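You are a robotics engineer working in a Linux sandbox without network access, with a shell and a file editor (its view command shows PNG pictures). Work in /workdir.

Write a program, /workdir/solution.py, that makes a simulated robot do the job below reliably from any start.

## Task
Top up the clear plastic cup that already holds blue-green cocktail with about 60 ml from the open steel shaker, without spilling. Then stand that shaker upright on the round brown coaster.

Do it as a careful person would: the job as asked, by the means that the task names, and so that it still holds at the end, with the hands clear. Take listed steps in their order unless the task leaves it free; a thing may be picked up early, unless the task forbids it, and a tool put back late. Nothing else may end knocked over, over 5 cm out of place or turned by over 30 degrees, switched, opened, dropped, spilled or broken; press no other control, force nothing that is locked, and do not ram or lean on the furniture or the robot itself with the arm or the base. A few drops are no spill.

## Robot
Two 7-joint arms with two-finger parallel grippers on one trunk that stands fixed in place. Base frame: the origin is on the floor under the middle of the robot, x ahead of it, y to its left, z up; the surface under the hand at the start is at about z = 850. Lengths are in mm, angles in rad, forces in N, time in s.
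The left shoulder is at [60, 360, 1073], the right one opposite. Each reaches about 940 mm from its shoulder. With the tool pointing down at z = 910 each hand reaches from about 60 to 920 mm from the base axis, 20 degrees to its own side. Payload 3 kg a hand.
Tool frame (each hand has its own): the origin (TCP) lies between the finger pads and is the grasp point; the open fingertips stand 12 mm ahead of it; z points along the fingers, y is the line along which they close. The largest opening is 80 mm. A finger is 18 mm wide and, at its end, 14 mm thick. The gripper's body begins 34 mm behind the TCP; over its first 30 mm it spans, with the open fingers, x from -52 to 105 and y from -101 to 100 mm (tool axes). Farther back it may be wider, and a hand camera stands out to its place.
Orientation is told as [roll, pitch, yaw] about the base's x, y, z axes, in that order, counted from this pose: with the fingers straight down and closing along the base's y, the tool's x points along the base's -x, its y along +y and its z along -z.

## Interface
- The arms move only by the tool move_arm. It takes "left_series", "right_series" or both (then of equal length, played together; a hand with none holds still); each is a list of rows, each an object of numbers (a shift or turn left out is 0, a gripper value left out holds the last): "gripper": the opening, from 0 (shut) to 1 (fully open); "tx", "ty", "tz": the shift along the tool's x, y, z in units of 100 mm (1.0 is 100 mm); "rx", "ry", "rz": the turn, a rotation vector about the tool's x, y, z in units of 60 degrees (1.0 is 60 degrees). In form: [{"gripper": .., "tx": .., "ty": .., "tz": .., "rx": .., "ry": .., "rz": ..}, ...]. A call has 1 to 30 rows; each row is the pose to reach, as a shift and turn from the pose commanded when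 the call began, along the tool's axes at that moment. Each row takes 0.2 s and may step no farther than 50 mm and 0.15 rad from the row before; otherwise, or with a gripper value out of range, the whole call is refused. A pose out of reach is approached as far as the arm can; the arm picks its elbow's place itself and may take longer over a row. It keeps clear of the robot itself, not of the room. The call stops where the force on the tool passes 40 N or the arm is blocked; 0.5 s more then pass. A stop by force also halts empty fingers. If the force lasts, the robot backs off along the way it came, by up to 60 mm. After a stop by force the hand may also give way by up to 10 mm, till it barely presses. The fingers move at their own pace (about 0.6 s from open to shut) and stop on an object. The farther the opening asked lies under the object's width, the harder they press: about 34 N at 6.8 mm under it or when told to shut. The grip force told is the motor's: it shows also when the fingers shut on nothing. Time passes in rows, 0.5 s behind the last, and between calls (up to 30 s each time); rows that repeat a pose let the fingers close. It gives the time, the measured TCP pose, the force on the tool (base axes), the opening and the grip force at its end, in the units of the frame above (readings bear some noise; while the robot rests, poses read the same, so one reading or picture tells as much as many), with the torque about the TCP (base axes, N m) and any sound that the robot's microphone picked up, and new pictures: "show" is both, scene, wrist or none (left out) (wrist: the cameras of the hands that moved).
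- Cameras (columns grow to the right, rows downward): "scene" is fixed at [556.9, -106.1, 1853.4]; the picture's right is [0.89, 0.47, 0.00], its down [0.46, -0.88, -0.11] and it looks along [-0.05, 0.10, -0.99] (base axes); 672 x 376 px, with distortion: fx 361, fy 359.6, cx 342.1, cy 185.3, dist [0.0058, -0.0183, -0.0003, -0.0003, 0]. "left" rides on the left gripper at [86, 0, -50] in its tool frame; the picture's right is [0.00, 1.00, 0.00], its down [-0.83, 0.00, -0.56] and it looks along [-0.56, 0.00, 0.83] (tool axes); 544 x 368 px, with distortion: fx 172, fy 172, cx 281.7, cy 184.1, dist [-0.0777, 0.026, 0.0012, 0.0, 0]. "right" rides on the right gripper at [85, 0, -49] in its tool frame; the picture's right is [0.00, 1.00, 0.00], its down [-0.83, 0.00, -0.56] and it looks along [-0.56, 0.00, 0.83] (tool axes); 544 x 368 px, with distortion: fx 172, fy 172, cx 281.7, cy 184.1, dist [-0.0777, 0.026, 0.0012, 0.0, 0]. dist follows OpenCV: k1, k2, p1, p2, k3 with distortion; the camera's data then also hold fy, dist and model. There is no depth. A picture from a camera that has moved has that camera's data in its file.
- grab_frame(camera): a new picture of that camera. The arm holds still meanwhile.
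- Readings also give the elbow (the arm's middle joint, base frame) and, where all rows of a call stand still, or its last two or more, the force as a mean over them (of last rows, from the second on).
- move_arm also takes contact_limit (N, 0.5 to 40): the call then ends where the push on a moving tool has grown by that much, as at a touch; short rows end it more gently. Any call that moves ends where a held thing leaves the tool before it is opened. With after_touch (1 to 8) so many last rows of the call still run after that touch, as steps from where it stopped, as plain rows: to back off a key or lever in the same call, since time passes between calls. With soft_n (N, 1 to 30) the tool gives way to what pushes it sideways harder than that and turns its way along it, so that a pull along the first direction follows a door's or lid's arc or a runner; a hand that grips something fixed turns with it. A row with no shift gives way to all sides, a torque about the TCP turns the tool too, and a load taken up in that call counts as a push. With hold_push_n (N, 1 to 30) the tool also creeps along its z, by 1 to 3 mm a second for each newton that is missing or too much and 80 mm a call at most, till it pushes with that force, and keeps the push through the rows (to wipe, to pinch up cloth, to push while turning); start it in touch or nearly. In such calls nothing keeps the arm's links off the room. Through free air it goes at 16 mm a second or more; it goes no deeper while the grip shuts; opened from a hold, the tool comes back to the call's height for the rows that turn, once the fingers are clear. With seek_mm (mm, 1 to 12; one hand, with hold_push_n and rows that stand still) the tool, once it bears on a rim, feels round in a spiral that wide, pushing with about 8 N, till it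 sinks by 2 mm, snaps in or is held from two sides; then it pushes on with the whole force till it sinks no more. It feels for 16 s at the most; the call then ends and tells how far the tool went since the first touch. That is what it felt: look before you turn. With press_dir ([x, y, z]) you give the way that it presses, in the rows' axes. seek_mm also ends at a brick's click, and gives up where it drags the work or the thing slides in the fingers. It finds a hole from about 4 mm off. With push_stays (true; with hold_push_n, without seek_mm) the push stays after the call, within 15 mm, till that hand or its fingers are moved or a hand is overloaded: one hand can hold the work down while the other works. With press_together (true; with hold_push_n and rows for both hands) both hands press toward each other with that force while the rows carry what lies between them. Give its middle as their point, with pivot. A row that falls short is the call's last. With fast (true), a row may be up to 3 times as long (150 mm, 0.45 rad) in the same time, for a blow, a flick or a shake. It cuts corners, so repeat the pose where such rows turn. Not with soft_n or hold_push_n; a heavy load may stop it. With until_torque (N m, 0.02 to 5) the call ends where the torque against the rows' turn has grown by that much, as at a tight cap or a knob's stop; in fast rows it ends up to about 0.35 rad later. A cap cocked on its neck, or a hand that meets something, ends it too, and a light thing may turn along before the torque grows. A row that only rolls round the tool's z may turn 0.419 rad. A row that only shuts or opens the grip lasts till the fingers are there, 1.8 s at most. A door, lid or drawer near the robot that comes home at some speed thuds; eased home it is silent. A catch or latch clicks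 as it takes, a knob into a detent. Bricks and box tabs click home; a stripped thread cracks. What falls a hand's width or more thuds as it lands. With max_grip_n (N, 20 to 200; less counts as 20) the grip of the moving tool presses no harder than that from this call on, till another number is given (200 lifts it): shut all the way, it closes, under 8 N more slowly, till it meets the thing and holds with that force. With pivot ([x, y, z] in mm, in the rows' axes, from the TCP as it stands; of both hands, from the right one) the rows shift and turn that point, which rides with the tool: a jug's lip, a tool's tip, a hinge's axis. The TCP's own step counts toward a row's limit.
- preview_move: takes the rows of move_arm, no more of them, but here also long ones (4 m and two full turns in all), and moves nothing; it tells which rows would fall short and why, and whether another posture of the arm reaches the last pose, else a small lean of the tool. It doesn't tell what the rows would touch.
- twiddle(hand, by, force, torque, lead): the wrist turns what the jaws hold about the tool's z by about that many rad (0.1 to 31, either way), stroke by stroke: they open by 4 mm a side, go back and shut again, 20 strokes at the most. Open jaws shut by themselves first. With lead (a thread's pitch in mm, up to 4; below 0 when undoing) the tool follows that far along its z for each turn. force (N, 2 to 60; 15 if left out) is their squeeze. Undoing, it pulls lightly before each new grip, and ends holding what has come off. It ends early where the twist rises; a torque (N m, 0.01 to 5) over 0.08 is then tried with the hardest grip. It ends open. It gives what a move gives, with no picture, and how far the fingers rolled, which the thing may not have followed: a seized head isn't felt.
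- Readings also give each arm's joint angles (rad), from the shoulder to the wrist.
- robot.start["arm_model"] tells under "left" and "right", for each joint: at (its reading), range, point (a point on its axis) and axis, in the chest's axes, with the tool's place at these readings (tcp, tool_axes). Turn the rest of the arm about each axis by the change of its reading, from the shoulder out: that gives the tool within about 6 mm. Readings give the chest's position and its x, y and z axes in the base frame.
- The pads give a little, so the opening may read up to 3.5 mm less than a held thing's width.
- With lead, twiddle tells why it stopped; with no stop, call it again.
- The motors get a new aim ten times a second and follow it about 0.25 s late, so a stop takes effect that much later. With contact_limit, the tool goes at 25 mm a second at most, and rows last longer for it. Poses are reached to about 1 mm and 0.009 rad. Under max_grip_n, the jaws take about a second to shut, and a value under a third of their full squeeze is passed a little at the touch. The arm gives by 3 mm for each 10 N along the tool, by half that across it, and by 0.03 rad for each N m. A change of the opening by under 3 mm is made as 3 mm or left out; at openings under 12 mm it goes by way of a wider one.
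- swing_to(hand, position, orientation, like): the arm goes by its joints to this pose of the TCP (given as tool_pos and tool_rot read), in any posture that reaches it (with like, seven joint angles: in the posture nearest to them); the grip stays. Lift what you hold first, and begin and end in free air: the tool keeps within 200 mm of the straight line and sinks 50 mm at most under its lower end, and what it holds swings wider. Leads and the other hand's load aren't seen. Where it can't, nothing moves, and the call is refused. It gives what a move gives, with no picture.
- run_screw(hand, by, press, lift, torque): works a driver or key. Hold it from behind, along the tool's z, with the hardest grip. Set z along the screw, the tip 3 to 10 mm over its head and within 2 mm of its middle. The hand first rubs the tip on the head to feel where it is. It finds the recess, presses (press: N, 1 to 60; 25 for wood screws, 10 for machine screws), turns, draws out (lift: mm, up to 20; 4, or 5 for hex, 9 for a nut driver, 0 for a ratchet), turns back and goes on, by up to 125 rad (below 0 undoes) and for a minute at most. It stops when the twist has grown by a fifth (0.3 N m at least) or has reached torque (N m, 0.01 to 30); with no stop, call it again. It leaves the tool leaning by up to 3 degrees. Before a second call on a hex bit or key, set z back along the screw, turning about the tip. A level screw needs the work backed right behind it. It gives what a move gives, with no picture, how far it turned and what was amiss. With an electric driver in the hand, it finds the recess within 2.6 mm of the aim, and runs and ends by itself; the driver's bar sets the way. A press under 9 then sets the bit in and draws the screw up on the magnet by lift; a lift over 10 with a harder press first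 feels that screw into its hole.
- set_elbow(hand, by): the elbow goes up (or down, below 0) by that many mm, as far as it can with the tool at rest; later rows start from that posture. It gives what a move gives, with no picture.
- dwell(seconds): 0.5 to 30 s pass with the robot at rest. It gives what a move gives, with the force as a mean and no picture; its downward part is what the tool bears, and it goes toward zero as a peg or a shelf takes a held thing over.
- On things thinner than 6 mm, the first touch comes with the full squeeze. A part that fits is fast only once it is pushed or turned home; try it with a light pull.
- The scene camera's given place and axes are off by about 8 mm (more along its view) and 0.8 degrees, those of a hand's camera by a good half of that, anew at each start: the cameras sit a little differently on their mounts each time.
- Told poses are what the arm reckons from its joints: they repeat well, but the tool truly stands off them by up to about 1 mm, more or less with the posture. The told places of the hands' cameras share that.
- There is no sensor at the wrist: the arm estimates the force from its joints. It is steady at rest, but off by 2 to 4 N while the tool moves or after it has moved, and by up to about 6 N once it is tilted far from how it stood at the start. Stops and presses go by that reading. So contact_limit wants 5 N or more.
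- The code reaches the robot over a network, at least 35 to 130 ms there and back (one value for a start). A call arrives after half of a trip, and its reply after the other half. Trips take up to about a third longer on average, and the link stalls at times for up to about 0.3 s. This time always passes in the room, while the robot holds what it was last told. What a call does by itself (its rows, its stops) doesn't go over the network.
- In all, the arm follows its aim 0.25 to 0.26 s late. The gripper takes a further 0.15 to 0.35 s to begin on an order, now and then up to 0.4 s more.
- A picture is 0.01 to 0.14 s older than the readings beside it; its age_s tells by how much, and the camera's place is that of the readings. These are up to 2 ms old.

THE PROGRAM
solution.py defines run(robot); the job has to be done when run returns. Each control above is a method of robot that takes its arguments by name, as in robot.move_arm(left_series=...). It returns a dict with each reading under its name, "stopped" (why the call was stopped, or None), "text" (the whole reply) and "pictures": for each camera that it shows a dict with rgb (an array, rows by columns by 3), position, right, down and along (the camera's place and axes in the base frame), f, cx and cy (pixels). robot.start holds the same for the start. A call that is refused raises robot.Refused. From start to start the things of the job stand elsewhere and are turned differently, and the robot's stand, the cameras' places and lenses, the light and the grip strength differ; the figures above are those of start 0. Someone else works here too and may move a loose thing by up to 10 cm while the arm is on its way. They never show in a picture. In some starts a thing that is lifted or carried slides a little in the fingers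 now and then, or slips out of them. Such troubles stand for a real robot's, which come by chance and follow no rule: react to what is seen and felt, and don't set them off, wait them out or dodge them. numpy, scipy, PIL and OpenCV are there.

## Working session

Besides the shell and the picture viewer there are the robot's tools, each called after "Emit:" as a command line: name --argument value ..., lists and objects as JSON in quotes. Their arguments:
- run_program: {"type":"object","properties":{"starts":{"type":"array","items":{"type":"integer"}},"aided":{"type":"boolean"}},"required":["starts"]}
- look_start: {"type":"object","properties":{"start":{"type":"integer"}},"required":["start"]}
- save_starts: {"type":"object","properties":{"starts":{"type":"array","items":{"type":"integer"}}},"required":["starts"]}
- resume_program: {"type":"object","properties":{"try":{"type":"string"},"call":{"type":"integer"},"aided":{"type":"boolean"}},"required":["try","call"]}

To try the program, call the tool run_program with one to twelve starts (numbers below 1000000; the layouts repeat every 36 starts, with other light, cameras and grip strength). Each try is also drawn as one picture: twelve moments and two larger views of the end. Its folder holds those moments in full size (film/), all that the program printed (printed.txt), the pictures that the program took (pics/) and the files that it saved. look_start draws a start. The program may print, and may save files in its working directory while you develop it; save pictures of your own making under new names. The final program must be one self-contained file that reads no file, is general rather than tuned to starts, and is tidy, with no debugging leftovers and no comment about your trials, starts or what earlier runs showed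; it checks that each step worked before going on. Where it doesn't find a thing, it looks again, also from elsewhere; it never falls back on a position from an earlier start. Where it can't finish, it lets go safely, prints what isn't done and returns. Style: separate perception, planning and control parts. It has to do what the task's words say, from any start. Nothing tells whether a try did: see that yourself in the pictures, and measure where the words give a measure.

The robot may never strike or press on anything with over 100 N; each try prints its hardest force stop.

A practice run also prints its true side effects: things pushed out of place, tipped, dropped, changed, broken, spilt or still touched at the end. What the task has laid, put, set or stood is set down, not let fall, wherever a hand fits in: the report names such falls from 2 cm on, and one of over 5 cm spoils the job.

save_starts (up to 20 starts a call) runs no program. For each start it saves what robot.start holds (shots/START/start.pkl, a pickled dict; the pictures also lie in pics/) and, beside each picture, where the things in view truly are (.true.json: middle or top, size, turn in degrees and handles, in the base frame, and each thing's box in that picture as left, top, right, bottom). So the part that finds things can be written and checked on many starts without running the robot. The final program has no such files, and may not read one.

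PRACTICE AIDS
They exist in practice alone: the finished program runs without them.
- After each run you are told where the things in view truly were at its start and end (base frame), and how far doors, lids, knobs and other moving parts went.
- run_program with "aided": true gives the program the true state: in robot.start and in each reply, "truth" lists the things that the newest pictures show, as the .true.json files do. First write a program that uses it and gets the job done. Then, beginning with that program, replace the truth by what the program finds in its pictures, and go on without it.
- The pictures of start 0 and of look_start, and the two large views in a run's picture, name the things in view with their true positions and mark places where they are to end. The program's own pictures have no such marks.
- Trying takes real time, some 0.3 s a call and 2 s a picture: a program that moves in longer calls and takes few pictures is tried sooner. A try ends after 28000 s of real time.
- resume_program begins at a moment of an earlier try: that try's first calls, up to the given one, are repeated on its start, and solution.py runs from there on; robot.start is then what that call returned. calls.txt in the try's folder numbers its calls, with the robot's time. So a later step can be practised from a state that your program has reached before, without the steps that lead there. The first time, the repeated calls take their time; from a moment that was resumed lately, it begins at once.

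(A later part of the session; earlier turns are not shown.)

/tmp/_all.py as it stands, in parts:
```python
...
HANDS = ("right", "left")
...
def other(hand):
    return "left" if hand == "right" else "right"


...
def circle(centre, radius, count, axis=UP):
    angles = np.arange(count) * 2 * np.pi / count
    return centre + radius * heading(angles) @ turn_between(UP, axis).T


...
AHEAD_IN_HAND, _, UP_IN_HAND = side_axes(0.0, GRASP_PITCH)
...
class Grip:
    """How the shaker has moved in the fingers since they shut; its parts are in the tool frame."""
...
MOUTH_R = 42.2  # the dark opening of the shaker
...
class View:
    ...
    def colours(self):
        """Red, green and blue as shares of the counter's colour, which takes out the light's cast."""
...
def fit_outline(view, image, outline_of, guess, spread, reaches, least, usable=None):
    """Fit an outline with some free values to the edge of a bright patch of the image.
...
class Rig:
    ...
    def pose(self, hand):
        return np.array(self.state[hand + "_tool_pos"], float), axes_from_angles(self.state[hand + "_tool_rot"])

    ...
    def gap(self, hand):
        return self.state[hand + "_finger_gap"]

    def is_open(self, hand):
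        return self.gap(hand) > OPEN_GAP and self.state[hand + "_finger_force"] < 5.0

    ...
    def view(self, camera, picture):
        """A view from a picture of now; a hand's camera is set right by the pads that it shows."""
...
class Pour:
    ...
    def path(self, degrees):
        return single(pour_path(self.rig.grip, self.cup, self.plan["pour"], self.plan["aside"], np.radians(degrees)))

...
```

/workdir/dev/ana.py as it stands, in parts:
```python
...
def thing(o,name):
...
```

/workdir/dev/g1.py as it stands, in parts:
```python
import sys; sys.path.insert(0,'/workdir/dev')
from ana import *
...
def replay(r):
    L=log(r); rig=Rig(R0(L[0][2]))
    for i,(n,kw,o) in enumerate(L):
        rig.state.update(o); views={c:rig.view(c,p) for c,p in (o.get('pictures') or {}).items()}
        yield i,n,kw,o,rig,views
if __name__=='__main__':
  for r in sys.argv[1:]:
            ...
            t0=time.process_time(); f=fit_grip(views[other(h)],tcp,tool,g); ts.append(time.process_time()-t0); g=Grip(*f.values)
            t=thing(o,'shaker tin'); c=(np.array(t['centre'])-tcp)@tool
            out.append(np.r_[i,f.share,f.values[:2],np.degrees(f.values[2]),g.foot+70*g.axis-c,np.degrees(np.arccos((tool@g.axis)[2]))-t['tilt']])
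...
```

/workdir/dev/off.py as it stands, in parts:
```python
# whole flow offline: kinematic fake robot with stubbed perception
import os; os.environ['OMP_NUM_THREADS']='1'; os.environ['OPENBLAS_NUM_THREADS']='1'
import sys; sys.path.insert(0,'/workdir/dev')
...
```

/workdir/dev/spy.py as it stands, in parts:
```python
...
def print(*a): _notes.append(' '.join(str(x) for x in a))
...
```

```bash
cd /workdir && cat > dev/g6.py <<'E'
import os; os.environ['OMP_NUM_THREADS']='1'
import sys; sys.path.insert(0,'/workdir/dev')
from g1 import *
def geo(v):
    g=Grip(*v[:3]); d=v[3]*AHEAD_IN_HAND; return g.foot+d,g.axis
def fit4(view,tcp,tool,v,sp):
    image=1.0-np.minimum(view.colours()[0],0.8)
    def mouth(x):
        f,a=geo(x); return tcp+circle(f+140*a,MOUTH_R,90,a)@tool.T
    sc=view.focal[0]/np.linalg.norm(tcp-view.position)
    return fit_outline(view,image,mouth,v,np.array(sp),(18*sc,8*sc,3.,2.),.15)
def one(r):
    S=[(6,2,.1,.001),(6,2,.1,3.),(6,2,.03,3.)]; V=[None]*3; E=[[] for _ in S]; g0=None
    for i,n,kw,o,rig,views in replay(r):
        h=[h for h in HANDS if not rig.is_open(h)]
        if not h:
            if g0: break
            continue
        h=h[0]
        if g0 is None: g0=rig.gap(h); V=[np.zeros(4) for _ in S]
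        rise=(g0-rig.gap(h))/.125
        for v in V:
            if rise<min(v[0],0)-8: v[0]=rise
        tcp,tool=rig.pose(h)
        if other(h) in views and (tool@UP_IN_HAND)[2]<.9:
            t=thing(o,'shaker tin'); c=(np.array(t['centre'])-tcp)@tool
            for k,sp in enumerate(S):
                f=fit4(views[other(h)],tcp,tool,V[k],sp)
                if f.share>.3: V[k]=f.values
                ft,a=geo(V[k]); E[k].append(np.r_[ft+70*a-c,np.degrees(V[k][2]),np.degrees(np.arccos((tool@a)[2]))-t['tilt']])
    return r+' '+' | '.join(str(np.mean(e[-3:],0).round(1)) for e in E)
if __name__=='__main__':
    from multiprocessing import Pool
    with Pool(2) as p:
        for r in p.imap(one,sys.argv[1:]): print(r,flush=True)
E
python3 dev/g6.py 013_start15 013_start20 013_start33 013_start34 013_start30 012_start20 012_start24 012_start28 012_start29 012_start19 012_start22 012_start35 010_start17 010_start15 010_start5
```

```text
013_start15 [-2.2  0.9 -3.8  7.2  2. ] | [-0.9  0.5 -0.5  4.9  0.3] | [-0.9  0.5 -0.5  4.9  0.3]
013_start20 [-1.1  0.7 -0.5  0.9  0.7] | [-1.8  0.7  0.8  0.3  0.4] | [-1.8  0.7  0.7  0.4  0.5]
013_start33 [-1.8  1.6 -2.4  3.4  0.2] | [-1.7  1.6 -2.3  3.3  0.1] | [-1.7  1.6 -2.4  3.3  0.2]
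013_start34 [-0.9  0.1  1.4  1.9 -0.2] | [-1.1  0.  -0.2  3.4  0.8] | [-1.2  0.  -0.3  3.5  0.9]
013_start30 [-1.2  1.   0.   0.1 -0.1] | [-1.5  1.1 -0.6  0.7  0.3] | [-1.5  1.1 -0.6  0.7  0.3]
012_start20 [ 2.6 -1.1 -5.9  7.5  0.4] | [ 1.9 -1.1 -4.4  7.4  0.3] | [ 2.3 -1.1 -5.2  7.4  0.4]
012_start24 [-2.1  1.4 -0.8  2.5 -0.1] | [-2.4  1.5 -1.7  3.3  0.5] | [-2.4  1.5 -1.7  3.4  0.5]
012_start28 [-1.7 -0.8 -3.1  1.9  2.6] | [-1.1 -0.8 -1.6  0.5  1.6] | [-1.2 -0.8 -1.6  0.5  1.6]
012_start29 [-2.4 -0.2 -1.6  2.8  0.5] | [-2.4 -0.2 -1.6  2.8  0.5] | [-2.4 -0.2 -1.6  2.8  0.5]
012_start19 [-1.5  0.2  0.4 -0.2  0.1] | [-1.7  0.1 -0.8  0.9  0.9] | [-1.7  0.1 -0.8  1.   0.9]
012_start22 [-2.4 -0.2  0.3 -1.2 -1. ] | [-2.9 -0.1 -1.4  0.5  0.2] | [-2.9 -0.1 -1.4  0.5  0.2]
012_start35 [-1.8  0.2 -1.3 -0.5 -0.6] | [-2.6  0.4 -3.2  1.3  0.6] | [-2.6  0.4 -3.2  1.3  0.6]
010_start17 [-2.2  0.4 -2.1  3.9  1.1] | [-1.7  0.4 -0.7  2.6  0.2] | [-1.7  0.4 -0.7  2.6  0.2]
010_start15 [-2.8 -1.  -3.9  2.5  3.1] | [-0.5 -1.6 -1.   0.6  1.7] | [-0.5 -1.6 -1.   0.6  1.7]
010_start5 [-2.5  1.1 -1.3  3.7  0.9] | [-2.4  1.1  0.6  1.8 -0.4] | [-2.4  1.1  0.6  1.8 -0.4]
```

```bash
cd /workdir && ls && wc -l src/* && cat dev/build.sh && cat src/a_common.py
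```

```text
__pycache__
dev
pics
runs
shots
solution.py
src
src_v1
start0
tab.py
  162 src/a_common.py
  312 src/b_see.py
  489 src/c_plan.py
  552 src/d_ctl.py
 1515 total
#!/bin/bash
cd /workdir; cat src/[a-d]_*.py > solution.py; for f in "$@"; do cat dev/$f >> solution.py; done; python3 -m py_compile solution.py && echo built; date
"""Top up the cocktail cup with 60 ml from the shaker, then stand the shaker on the coaster.

One hand takes the shaker from the side, low down where it fits between the fingers, and tilts
it over the cup. The other hand's camera reads the level in the cup meanwhile. If the pouring
hand cannot reach the coaster, it sets the shaker down for the other hand to take over.

Lengths are in mm, angles in rad, volumes in ml; places are in the base frame unless named
otherwise. The parts are: shapes and frames, perception, planning, control.
"""
import warnings
from dataclasses import astuple, dataclass, replace

import cv2
import numpy as np
from scipy.optimize import least_squares
from scipy.spatial.transform import Rotation

# ======================================================================================
# Shapes and frames
# ======================================================================================

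POUR_ML = 60.0

TABLE_Z = 850.0
SHAKER_HEIGHT = 140.0
SHAKER_FOOT_R = 34.5
SHAKER_RIM_R = 42.5
CUP_RIM_Z = 919.0
CUP_RIM_R = 38.0
COASTER_R = 50.0
COASTER_Z = 856.0

HANDS = ("right", "left")
UP = np.array([0.0, 0.0, 1.0])
TOOL_DOWN = np.diag([-1.0, 1.0, -1.0])


class Trouble(Exception):
    """A step did not work; the job may be taken up again after a new look."""


def other(hand):
    return "left" if hand == "right" else "right"


def unit(vector):
    return vector / np.linalg.norm(vector, axis=-1, keepdims=True)


def wrap(angle):
    return (angle + np.pi) % (2 * np.pi) - np.pi


def heading(azimuth):
    """Level unit vectors for an array of azimuths."""
    return np.stack([np.cos(azimuth), np.sin(azimuth), np.zeros_like(azimuth)], axis=-1)


def bearing(origin, target):
    return np.arctan2(target[1] - origin[1], target[0] - origin[0])


def on_level(place, z):
    return np.array([place[0], place[1], z], float)


def apart(a, b):
    """Distance between two places, seen from above."""
    return float(np.hypot(a[0] - b[0], a[1] - b[1]))


def turn(rotvec):
    """Rotation matrices for an array of rotation vectors."""
    rotvec = np.asarray(rotvec, float)
    return Rotation.from_rotvec(rotvec.reshape(-1, 3)).as_matrix().reshape(rotvec.shape + (3,))


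def turn_between(a, b):
    """The least rotation that takes unit vector a to unit vector b."""
    axis = np.cross(a, b)
    size = np.linalg.norm(axis)
    return np.eye(3) if size < 1e-9 else turn(axis / size * np.arctan2(size, a @ b))


def rotvec_of(matrix):
    return Rotation.from_matrix(matrix).as_rotvec()


def axes_from_angles(angles):
    return Rotation.from_euler("xyz", angles).as_matrix() @ TOOL_DOWN


def angles_from_axes(axes):
    with warnings.catch_warnings():
        warnings.simplefilter("ignore")  # gimbal lock is harmless here
        return Rotation.from_matrix(axes @ TOOL_DOWN.T).as_euler("xyz")


def side_axes(azimuth, pitch):
    """Tool axes with the fingers pointing along azimuth, dipped by pitch, camera on top."""
    ahead = heading(np.asarray(azimuth, float))
    z = ahead * np.cos(pitch) - UP * np.sin(pitch)
    x = ahead * np.sin(pitch) + UP * np.cos(pitch)
    return np.stack([x, np.cross(z, x), z], axis=-1)


def circle(centre, radius, count, axis=UP):
    angles = np.arange(count) * 2 * np.pi / count
    return centre + radius * heading(angles) @ turn_between(UP, axis).T


GRASP_HEIGHT = 56.5  # as low as the gripper's body allows; higher up the shaker is too wide
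GRASP_PITCH = np.radians(5.0)
GRASP_SHORT = 6.0  # the TCP stays this far before the shaker's axis, so that the palm is clear
AHEAD_IN_HAND, _, UP_IN_HAND = side_axes(0.0, GRASP_PITCH)


@dataclass(frozen=True)
class Grip:
    """How the shaker has moved in the fingers since they shut; its parts are in the tool frame."""

    rise: float = 0.0
    aside: float = 0.0
    lean: float = 0.0

    @property
    def axis(self):
        return UP_IN_HAND * np.cos(self.lean) + AHEAD_IN_HAND * np.sin(self.lean)

    @property
    def foot(self):
        between_pads = GRASP_SHORT * AHEAD_IN_HAND + [0.0, self.aside, 0.0]
        return between_pads + (self.rise - GRASP_HEIGHT) * self.axis

    @property
    def rim(self):
        return self.foot + SHAKER_HEIGHT * self.axis

    @property
    def stand(self):
        """The point to bring onto a surface: the foot, but no nearer than leaves room for the hand."""
        return self.foot - max(0.0, GRASP_HEIGHT + self.foot @ UP_IN_HAND) * UP_IN_HAND

    @property
    def sound(self):
        """Whether the shaker still sits well enough to pour from."""
        return self.rise < 20.0 and abs(self.lean) < np.radians(15.0)

    def outline(self):
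        return shaker_outline(self.foot, self.axis)

    def upright_pose(self, stand, azimuth):
        """TCP and tool axes that stand the shaker at a place, with the fingers along azimuth."""
        axes = side_axes(azimuth, GRASP_PITCH)
        return stand - axes @ self.stand, axes


def shaker_outline(foot, axis=UP):
    """Points on the shaker's wall."""
    return np.vstack([circle(foot + share * SHAKER_HEIGHT * axis,
                             SHAKER_FOOT_R + share * (SHAKER_RIM_R - SHAKER_FOOT_R), 12, axis)
                      for share in np.linspace(0, 1, 4)])
```

```bash
cd /workdir && cat src/b_see.py
```

```text
# ======================================================================================
# Perception
# ======================================================================================

# The outline of an open finger's dark pad as the hand's camera sees it, in the tool frame.
PAD_CORNERS = np.array([(8.1, 49.7, 11.1), (8.1, 40.9, 11.1), (2.0, 36.6, 7.8),
                        (-10.8, 40.9, -3.3), (-10.8, 49.7, -3.3), (8.1, 49.7, -3.3)])
MOUTH_R = 42.2  # the dark opening of the shaker
SEARCH_AREA = ((300.0, 1100.0), (-700.0, 750.0))
COUNTER_AREA = ((500.0, 1000.0), (-500.0, 500.0))  # surely on the counter
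GRID = 4.0


def cup_radius(z):
    """Inner radius of the cup at a height."""
    return 36.55 - 0.134 * (CUP_RIM_Z - z)


def cup_volume(low, high):
    """What the cup holds between two levels."""
    a, b = cup_radius(low), cup_radius(high)
    return np.pi * (high - low) * (a * a + a * b + b * b) / 3e3


class View:
    """A picture, the camera that took it, and balls that cover the robot's parts before it.

    The camera is taken to be shifted and rolled by so much from its told pose. error is how far
    off a place seen in it from straight above may be, as a share of its distance.
    """

    def __init__(self, picture, shift=0.0, roll=0.0, blockers=None, error=0.03):
        self.rgb = picture["rgb"].astype(np.float32)
        self.position = np.array(picture["position"], float) + shift
        self.axes = turn([0.0, 0.0, -roll]) @ np.array([picture["right"], picture["down"], picture["along"]])
        self.focal = np.array([picture["f"], picture.get("fy", picture["f"])], float)
        self.middle = np.array([picture["cx"], picture["cy"]], float)
        self.dist = np.array(picture.get("dist", np.zeros(5)), float)
        self.size = np.array(self.rgb.shape[1::-1])
        self.blockers, self.error = blockers, error
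        self.white = None

    def project(self, points):
        """Pixels of points; those far outside the field of view land well off the picture."""
        local = (points - self.position) @ self.axes.T
        x, y = np.moveaxis(local[..., :2] / np.maximum(local[..., 2:], 1e-3), -1, 0)
        k1, k2, p1, p2, k3 = self.dist
        r2 = np.minimum(x * x + y * y, 1.2 * ((self.size / 2 / self.focal) ** 2).sum())
        radial = 1 + r2 * (k1 + r2 * (k2 + r2 * k3))
        bent = np.stack([x * (radial + 2 * p1 * y) + p2 * (r2 + 2 * x * x),
                         y * (radial + 2 * p2 * x) + p1 * (r2 + 2 * y * y)], axis=-1)
        return np.where(local[..., 2:] > 1e-3, np.clip(bent * self.focal + self.middle, -9e3, 9e3), -9e3)

    def doubt(self, point):
        """How far off a place on a known level may be; a slanting look makes it worse."""
        sight = self.position - point
        return self.error * (sight @ sight) / max(sight[2], 1.0)

    def sees(self, points):
        """Which points are in the picture and not behind the robot."""
        pixels = self.project(points)
        seen = ((pixels > 2) & (pixels < self.size - 3)).all(axis=-1)
        if self.blockers is not None:
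            seen &= ~sight_blocked(self.position, points, *self.blockers)
        return seen

    @staticmethod
    def sample(image, pixels):
        u, v = (pixels[..., i].astype(np.float32) for i in (0, 1))
        return cv2.remap(image, u, v, cv2.INTER_LINEAR, borderMode=cv2.BORDER_REPLICATE)

    def colours(self):
        """Red, green and blue as shares of the counter's colour, which takes out the light's cast."""
        if self.white is None:
            counter = plane_grid(COUNTER_AREA, TABLE_Z, 15.0)
            found = self.sample(self.rgb, self.project(counter))[self.sees(counter)]
            self.white = np.median(found if len(found) > 50 else self.rgb.reshape(-1, 3), axis=0)
        return np.moveaxis(cv2.GaussianBlur(self.rgb, (0, 0), 0.7) / np.maximum(self.white, 1), -1, 0)


def sight_blocked(eye, points, centres, radii):
    """Which lines from the eye to points pass through a ball (but for those round the eye)."""
    offsets = centres - eye
    ranges = np.linalg.norm(offsets, axis=1)
    offsets, ranges, radii = (a[ranges > radii + 20] for a in (offsets, ranges, radii))
    lengths = np.linalg.norm(points - eye, axis=-1, keepdims=True)
    ahead = (points - eye) / lengths @ offsets.T
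    return ((ahead > 0) & (ahead < lengths) & (ranges ** 2 - ahead ** 2 < radii ** 2)).any(axis=-1)


def plane_grid(area, z, step):
    x, y = np.meshgrid(np.arange(*area[0], step), np.arange(*area[1], step), indexing="ij")
    return np.stack([x, y, np.full_like(x, z)], axis=-1)


def darkness(view):
    return 1.0 - view.colours().mean(axis=0)


def turquoise(view):
    red, green, blue = view.colours()
    return np.minimum(green, blue) - red


def cork(view):
    red, _, blue = view.colours()
    return (red - blue) / (red + blue + 0.2)


@dataclass
class Disc:
    """The level disc by which a thing is known: its colour, where that begins and is sure, its size."""

    colour: object
    faint: float
    sure: float
    radius: float
    z: float
    thickness: float = 0.0


DISCS = {"shaker": Disc(darkness, 0.40, 0.55, MOUTH_R, TABLE_Z + SHAKER_HEIGHT),
         "cup": Disc(turquoise, 0.12, 0.35, 29.4, 866.0),
         "coaster": Disc(cork, 0.09, 0.17, COASTER_R, COASTER_Z, COASTER_Z - TABLE_Z)}


def disc_evidence(view, disc, grid):
    """For each place of the grid: how much the view shows the disc there and something else round it."""
    likeness = np.clip((disc.colour(view) - disc.faint) / (disc.sure - disc.faint), 0, 1)
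    seen = view.sees(grid).astype(np.float32)
    likeness = view.sample(likeness.astype(np.float32), view.project(grid)) * seen
    half = int((disc.radius + 24) / GRID)
    span = np.hypot(*np.mgrid[-half:half + 1, -half:half + 1]) * GRID
    means = []
    for shape, least in ((span < disc.radius, 0.7), ((span > disc.radius + 6) & (span < disc.radius + 22), 0.3)):
        kernel = (shape / shape.sum()).astype(np.float32)
        total, cover = (cv2.filter2D(a, -1, kernel, borderType=cv2.BORDER_CONSTANT) for a in (likeness, seen))
        means.append(total / np.maximum(cover, least))
    return np.maximum(0.0, means[0] - 1.5 * means[1])


def search_disc(views, disc):
    """The rough middle of the disc that the views show, or None."""
    grid = plane_grid(SEARCH_AREA, disc.z, GRID)
    evidence = [disc_evidence(view, disc, grid) for view in views]
    # The cameras disagree by a centimetre or so.
    total = sum(cv2.dilate(e, np.ones((5, 5))) + 0.2 * e for e in evidence)
    best = np.unravel_index(total.argmax(), total.shape)
    return grid[best] if total[best] > 0.4 else None


@dataclass
class Fit:
    values: np.ndarray
    share: float  # of the outline, found where it should be


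def find_edges(view, image, outlines, reach, least):
    """Where the image falls most steeply across closed outlines: pixels, normals, and which count."""
    pixels = view.project(outlines)
    tangents = np.roll(pixels, -1, axis=-2) - np.roll(pixels, 1, axis=-2)
    normals = unit(tangents[..., ::-1] * [1, -1] + 1e-9)
    outward = pixels - view.project(outlines.mean(axis=-2, keepdims=True))
    normals *= np.sign((normals * outward).sum(axis=-1, keepdims=True))
    pixels, normals = pixels.reshape(-1, 2), normals.reshape(-1, 2)
    steps = np.arange(-reach - 1.5, reach + 1.6, 0.25)
    profiles = view.sample(image, pixels[:, None] + steps[:, None] * normals[:, None])
    drops = cv2.GaussianBlur(profiles[:, :-12] - profiles[:, 12:], (7, 1), 1.5)
    best, rows = drops[:, 1:-1].argmax(axis=1) + 1, np.arange(len(drops))
    before, peak, after = (drops[rows, best + i] for i in (-1, 0, 1))
    offsets = steps[best + 6] + 0.125 * (after - before) / np.maximum(2 * peak - before - after, 1e-6)
    good = (peak > least) & (peak >= before) & (peak >= after)
    return pixels + offsets[:, None] * normals, normals, good


def fit_outline(view, image, outline_of, guess, spread, reaches, least, usable=None):
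    """Fit an outline with some free values to the edge of a bright patch of the image.

    spread says how far each value may be from its guess; usable picks the points to go by.
    """
    image = np.ascontiguousarray(image, np.float32)
    guess = values = np.array(guess, float)
    for reach in reaches:
        outline = outline_of(values)
        edges, normals, good = find_edges(view, image, outline, reach, least)
        good &= np.ravel(view.sees(outline) & (True if usable is None else usable(outline)))
        if good.sum() < 8:
            return Fit(guess, 0.0)

        def misses(trial):
            across = ((view.project(outline_of(trial)).reshape(-1, 2) - edges) * normals).sum(axis=1)
            return np.r_[across[good], 0.5 * (trial - guess) / spread]

        values = least_squares(misses, values, loss="cauchy", f_scale=max(0.4, reach / 5), x_scale=spread).x
    return Fit(values, (np.abs(misses(values)[:good.sum()]) < 0.9).sum() / len(good))


def fit_disc(view, disc, guess, doubt, shaker=None, z_spread=0.01):
    """The middle of a disc that lies within doubt of the guess; shaker is what may stand before it."""
    ring = circle(np.zeros(3), disc.radius, 90)
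    ring[ring @ (view.position - guess) > disc.radius ** 2, 2] -= disc.thickness  # the side that shows
    reach = max(3.0, min(doubt, 25.0) * view.focal[0] / np.linalg.norm(guess - view.position))
    return fit_outline(view, disc.colour(view), lambda middle: middle + ring, guess,
                       np.array([50.0, 50.0, z_spread]), (reach, max(2.5, reach / 2), 2.5, 2.0),
                       0.5 * (disc.sure - disc.faint), lambda points: clear_of(view, shaker, points, 2.0))


@dataclass
class Sighting:
    place: np.ndarray
    doubt: float
    fitted: bool = True  # by its outline, and not just by its colour


def find_disc(views, disc, expected=None, shaker=None):
    """Where the views show a disc, or None. One that is mostly hidden is only found where expected."""
    rough = search_disc(views, disc)
    for guess in (rough, expected):
        if guess is not None:
            for view in sorted(views, key=lambda view: view.doubt(guess)):
                fit = fit_disc(view, disc, on_level(guess, disc.z), 10.0 + 0.4 * view.doubt(guess), shaker)
                if fit.share > (0.45 if shaker is None else 0.3):
                    return Sighting(fit.values, view.doubt(guess))
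    return None if rough is None else Sighting(rough, 35.0, False)


def mount_error(picture, tcp, tool):
    """How a hand's camera is off its told pose, going by the open pads: a shift in the tool frame and a roll.

    None if the pads do not stand out clearly in this picture.
    """
    view = View(picture)
    image = -np.log(cv2.GaussianBlur(view.rgb.mean(axis=2), (0, 0), 0.7) + 10.0)
    sides = np.roll(PAD_CORNERS, -1, axis=0) - PAD_CORNERS
    pad = (PAD_CORNERS[:, None] + (np.arange(6)[:, None] + 0.5) / 6 * sides[:, None]).reshape(-1, 3)

    def pads(shift, roll=0.0, size=1.0):
        outline = pad.mean(axis=0) + size * (pad - pad.mean(axis=0))
        points = tcp + (np.stack([outline, outline * [1, -1, 1]]) - shift) @ tool.T
        return view.position + (points - view.position) @ turn(roll * view.axes[2])

    shifts = np.mgrid[-16:17:2, -14:15:2, -16:17:2].reshape(3, -1).T.astype(float)
    inside, outside = (view.sample(image, view.project(pads(shifts[:, None, None], size=size))
                                   .reshape(len(shifts), -1, 2)) for size in (0.75, 1.25))
    rough = shifts[np.clip(inside - outside, -0.5, 0.5).mean(axis=1).argmax()]
    fit = fit_outline(view, image, lambda values: pads(values[:3], values[3]), np.r_[rough, 0.0],
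                      np.array([10.0, 10.0, 10.0, 0.01]), (3.0, 2.0), 0.12)
    return fit.values if fit.share > 0.6 else None


def through_mouth(view, cup, points):
    """Which points in the cup are seen through its open top, and not through its wall."""
    share = (CUP_RIM_Z - points[:, 2]) / (view.position[2] - points[:, 2])
    crossing = points + share[:, None] * (view.position - points)
    return np.linalg.norm(crossing[:, :2] - cup[:2], axis=1) < CUP_RIM_R - 5.0


def clear_of(view, solid, points, margin):
    """Which points lie by margin pixels beside the picture of a convex solid, given by points on it."""
    if solid is None:
        return np.ones(len(points), bool)
    hull = cv2.convexHull(view.project(solid).astype(np.float32))
    return np.array([cv2.pointPolygonTest(hull, (float(u), float(v)), True) < -margin
                     for u, v in view.project(points)])


def fit_drink(view, guess, spread, reaches, shaker=None):
    """The middle of the drink's surface in the cup; shaker is what may stand before it."""
    ring = circle(np.zeros(3), 1.0, 120)

    def usable(points):
        return through_mouth(view, points.mean(axis=0), points) & clear_of(view, shaker, points, 4.0)

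    return fit_outline(view, turquoise(view), lambda middle: middle + cup_radius(middle[2]) * ring,
                       guess, np.array(spread, float), reaches, 0.1, usable)


def fit_grip(view, tcp, tool, grip):
    """How the shaker sits in the hand at that pose, going by its mouth, which lacks red."""
    image = 1.0 - np.minimum(view.colours()[0], 0.8)

    def mouth(values):
        trial = Grip(*values)
        return tcp + circle(trial.rim, MOUTH_R, 90, trial.axis) @ tool.T

    scale = view.focal[0] / np.linalg.norm(tcp + tool @ grip.rim - view.position)
    return fit_outline(view, image, mouth, astuple(grip), np.array([6.0, 2.0, 0.1]),
                       (18.0 * scale, 8.0 * scale, 3.0, 2.0), 0.15)


def plain_spots(views):
    """Places on the counter that are well clear of lanes, buttons and things."""
    grid = plane_grid(SEARCH_AREA, TABLE_Z, GRID)
    marked, known = np.zeros(grid.shape[:2], bool), np.zeros(grid.shape[:2], bool)
    for view in views:
        grey = view.sample(view.colours().mean(axis=0), view.project(grid))
        detail = cv2.GaussianBlur(grey, (0, 0), 1.0) - cv2.GaussianBlur(grey, (0, 0), 3.0)
        near = np.linalg.norm(grid - view.position, axis=-1) < 3.6 * view.focal[0]
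        seen = cv2.erode((view.sees(grid) & near).astype(np.uint8), np.ones((5, 5))) > 0
        marked |= seen & ~known & ((np.abs(detail) > 0.03) | (grey < 0.6))
        known |= seen
    room = cv2.distanceTransform((known & ~marked).astype(np.uint8), cv2.DIST_L2, 5) * GRID
    lowest, highest = np.transpose(COUNTER_AREA)
    inside = ((grid[..., :2] > lowest) & (grid[..., :2] < highest)).all(axis=-1)
    ridge = inside & (room >= 55.0) & (room >= cv2.dilate(room, np.ones((5, 5))) - 3.0)
    spots = []
    for spot in grid[ridge][np.argsort(-room[ridge])]:
        if all(apart(spot, taken) > 80.0 for taken in spots):
            spots.append(spot)
    return spots
```

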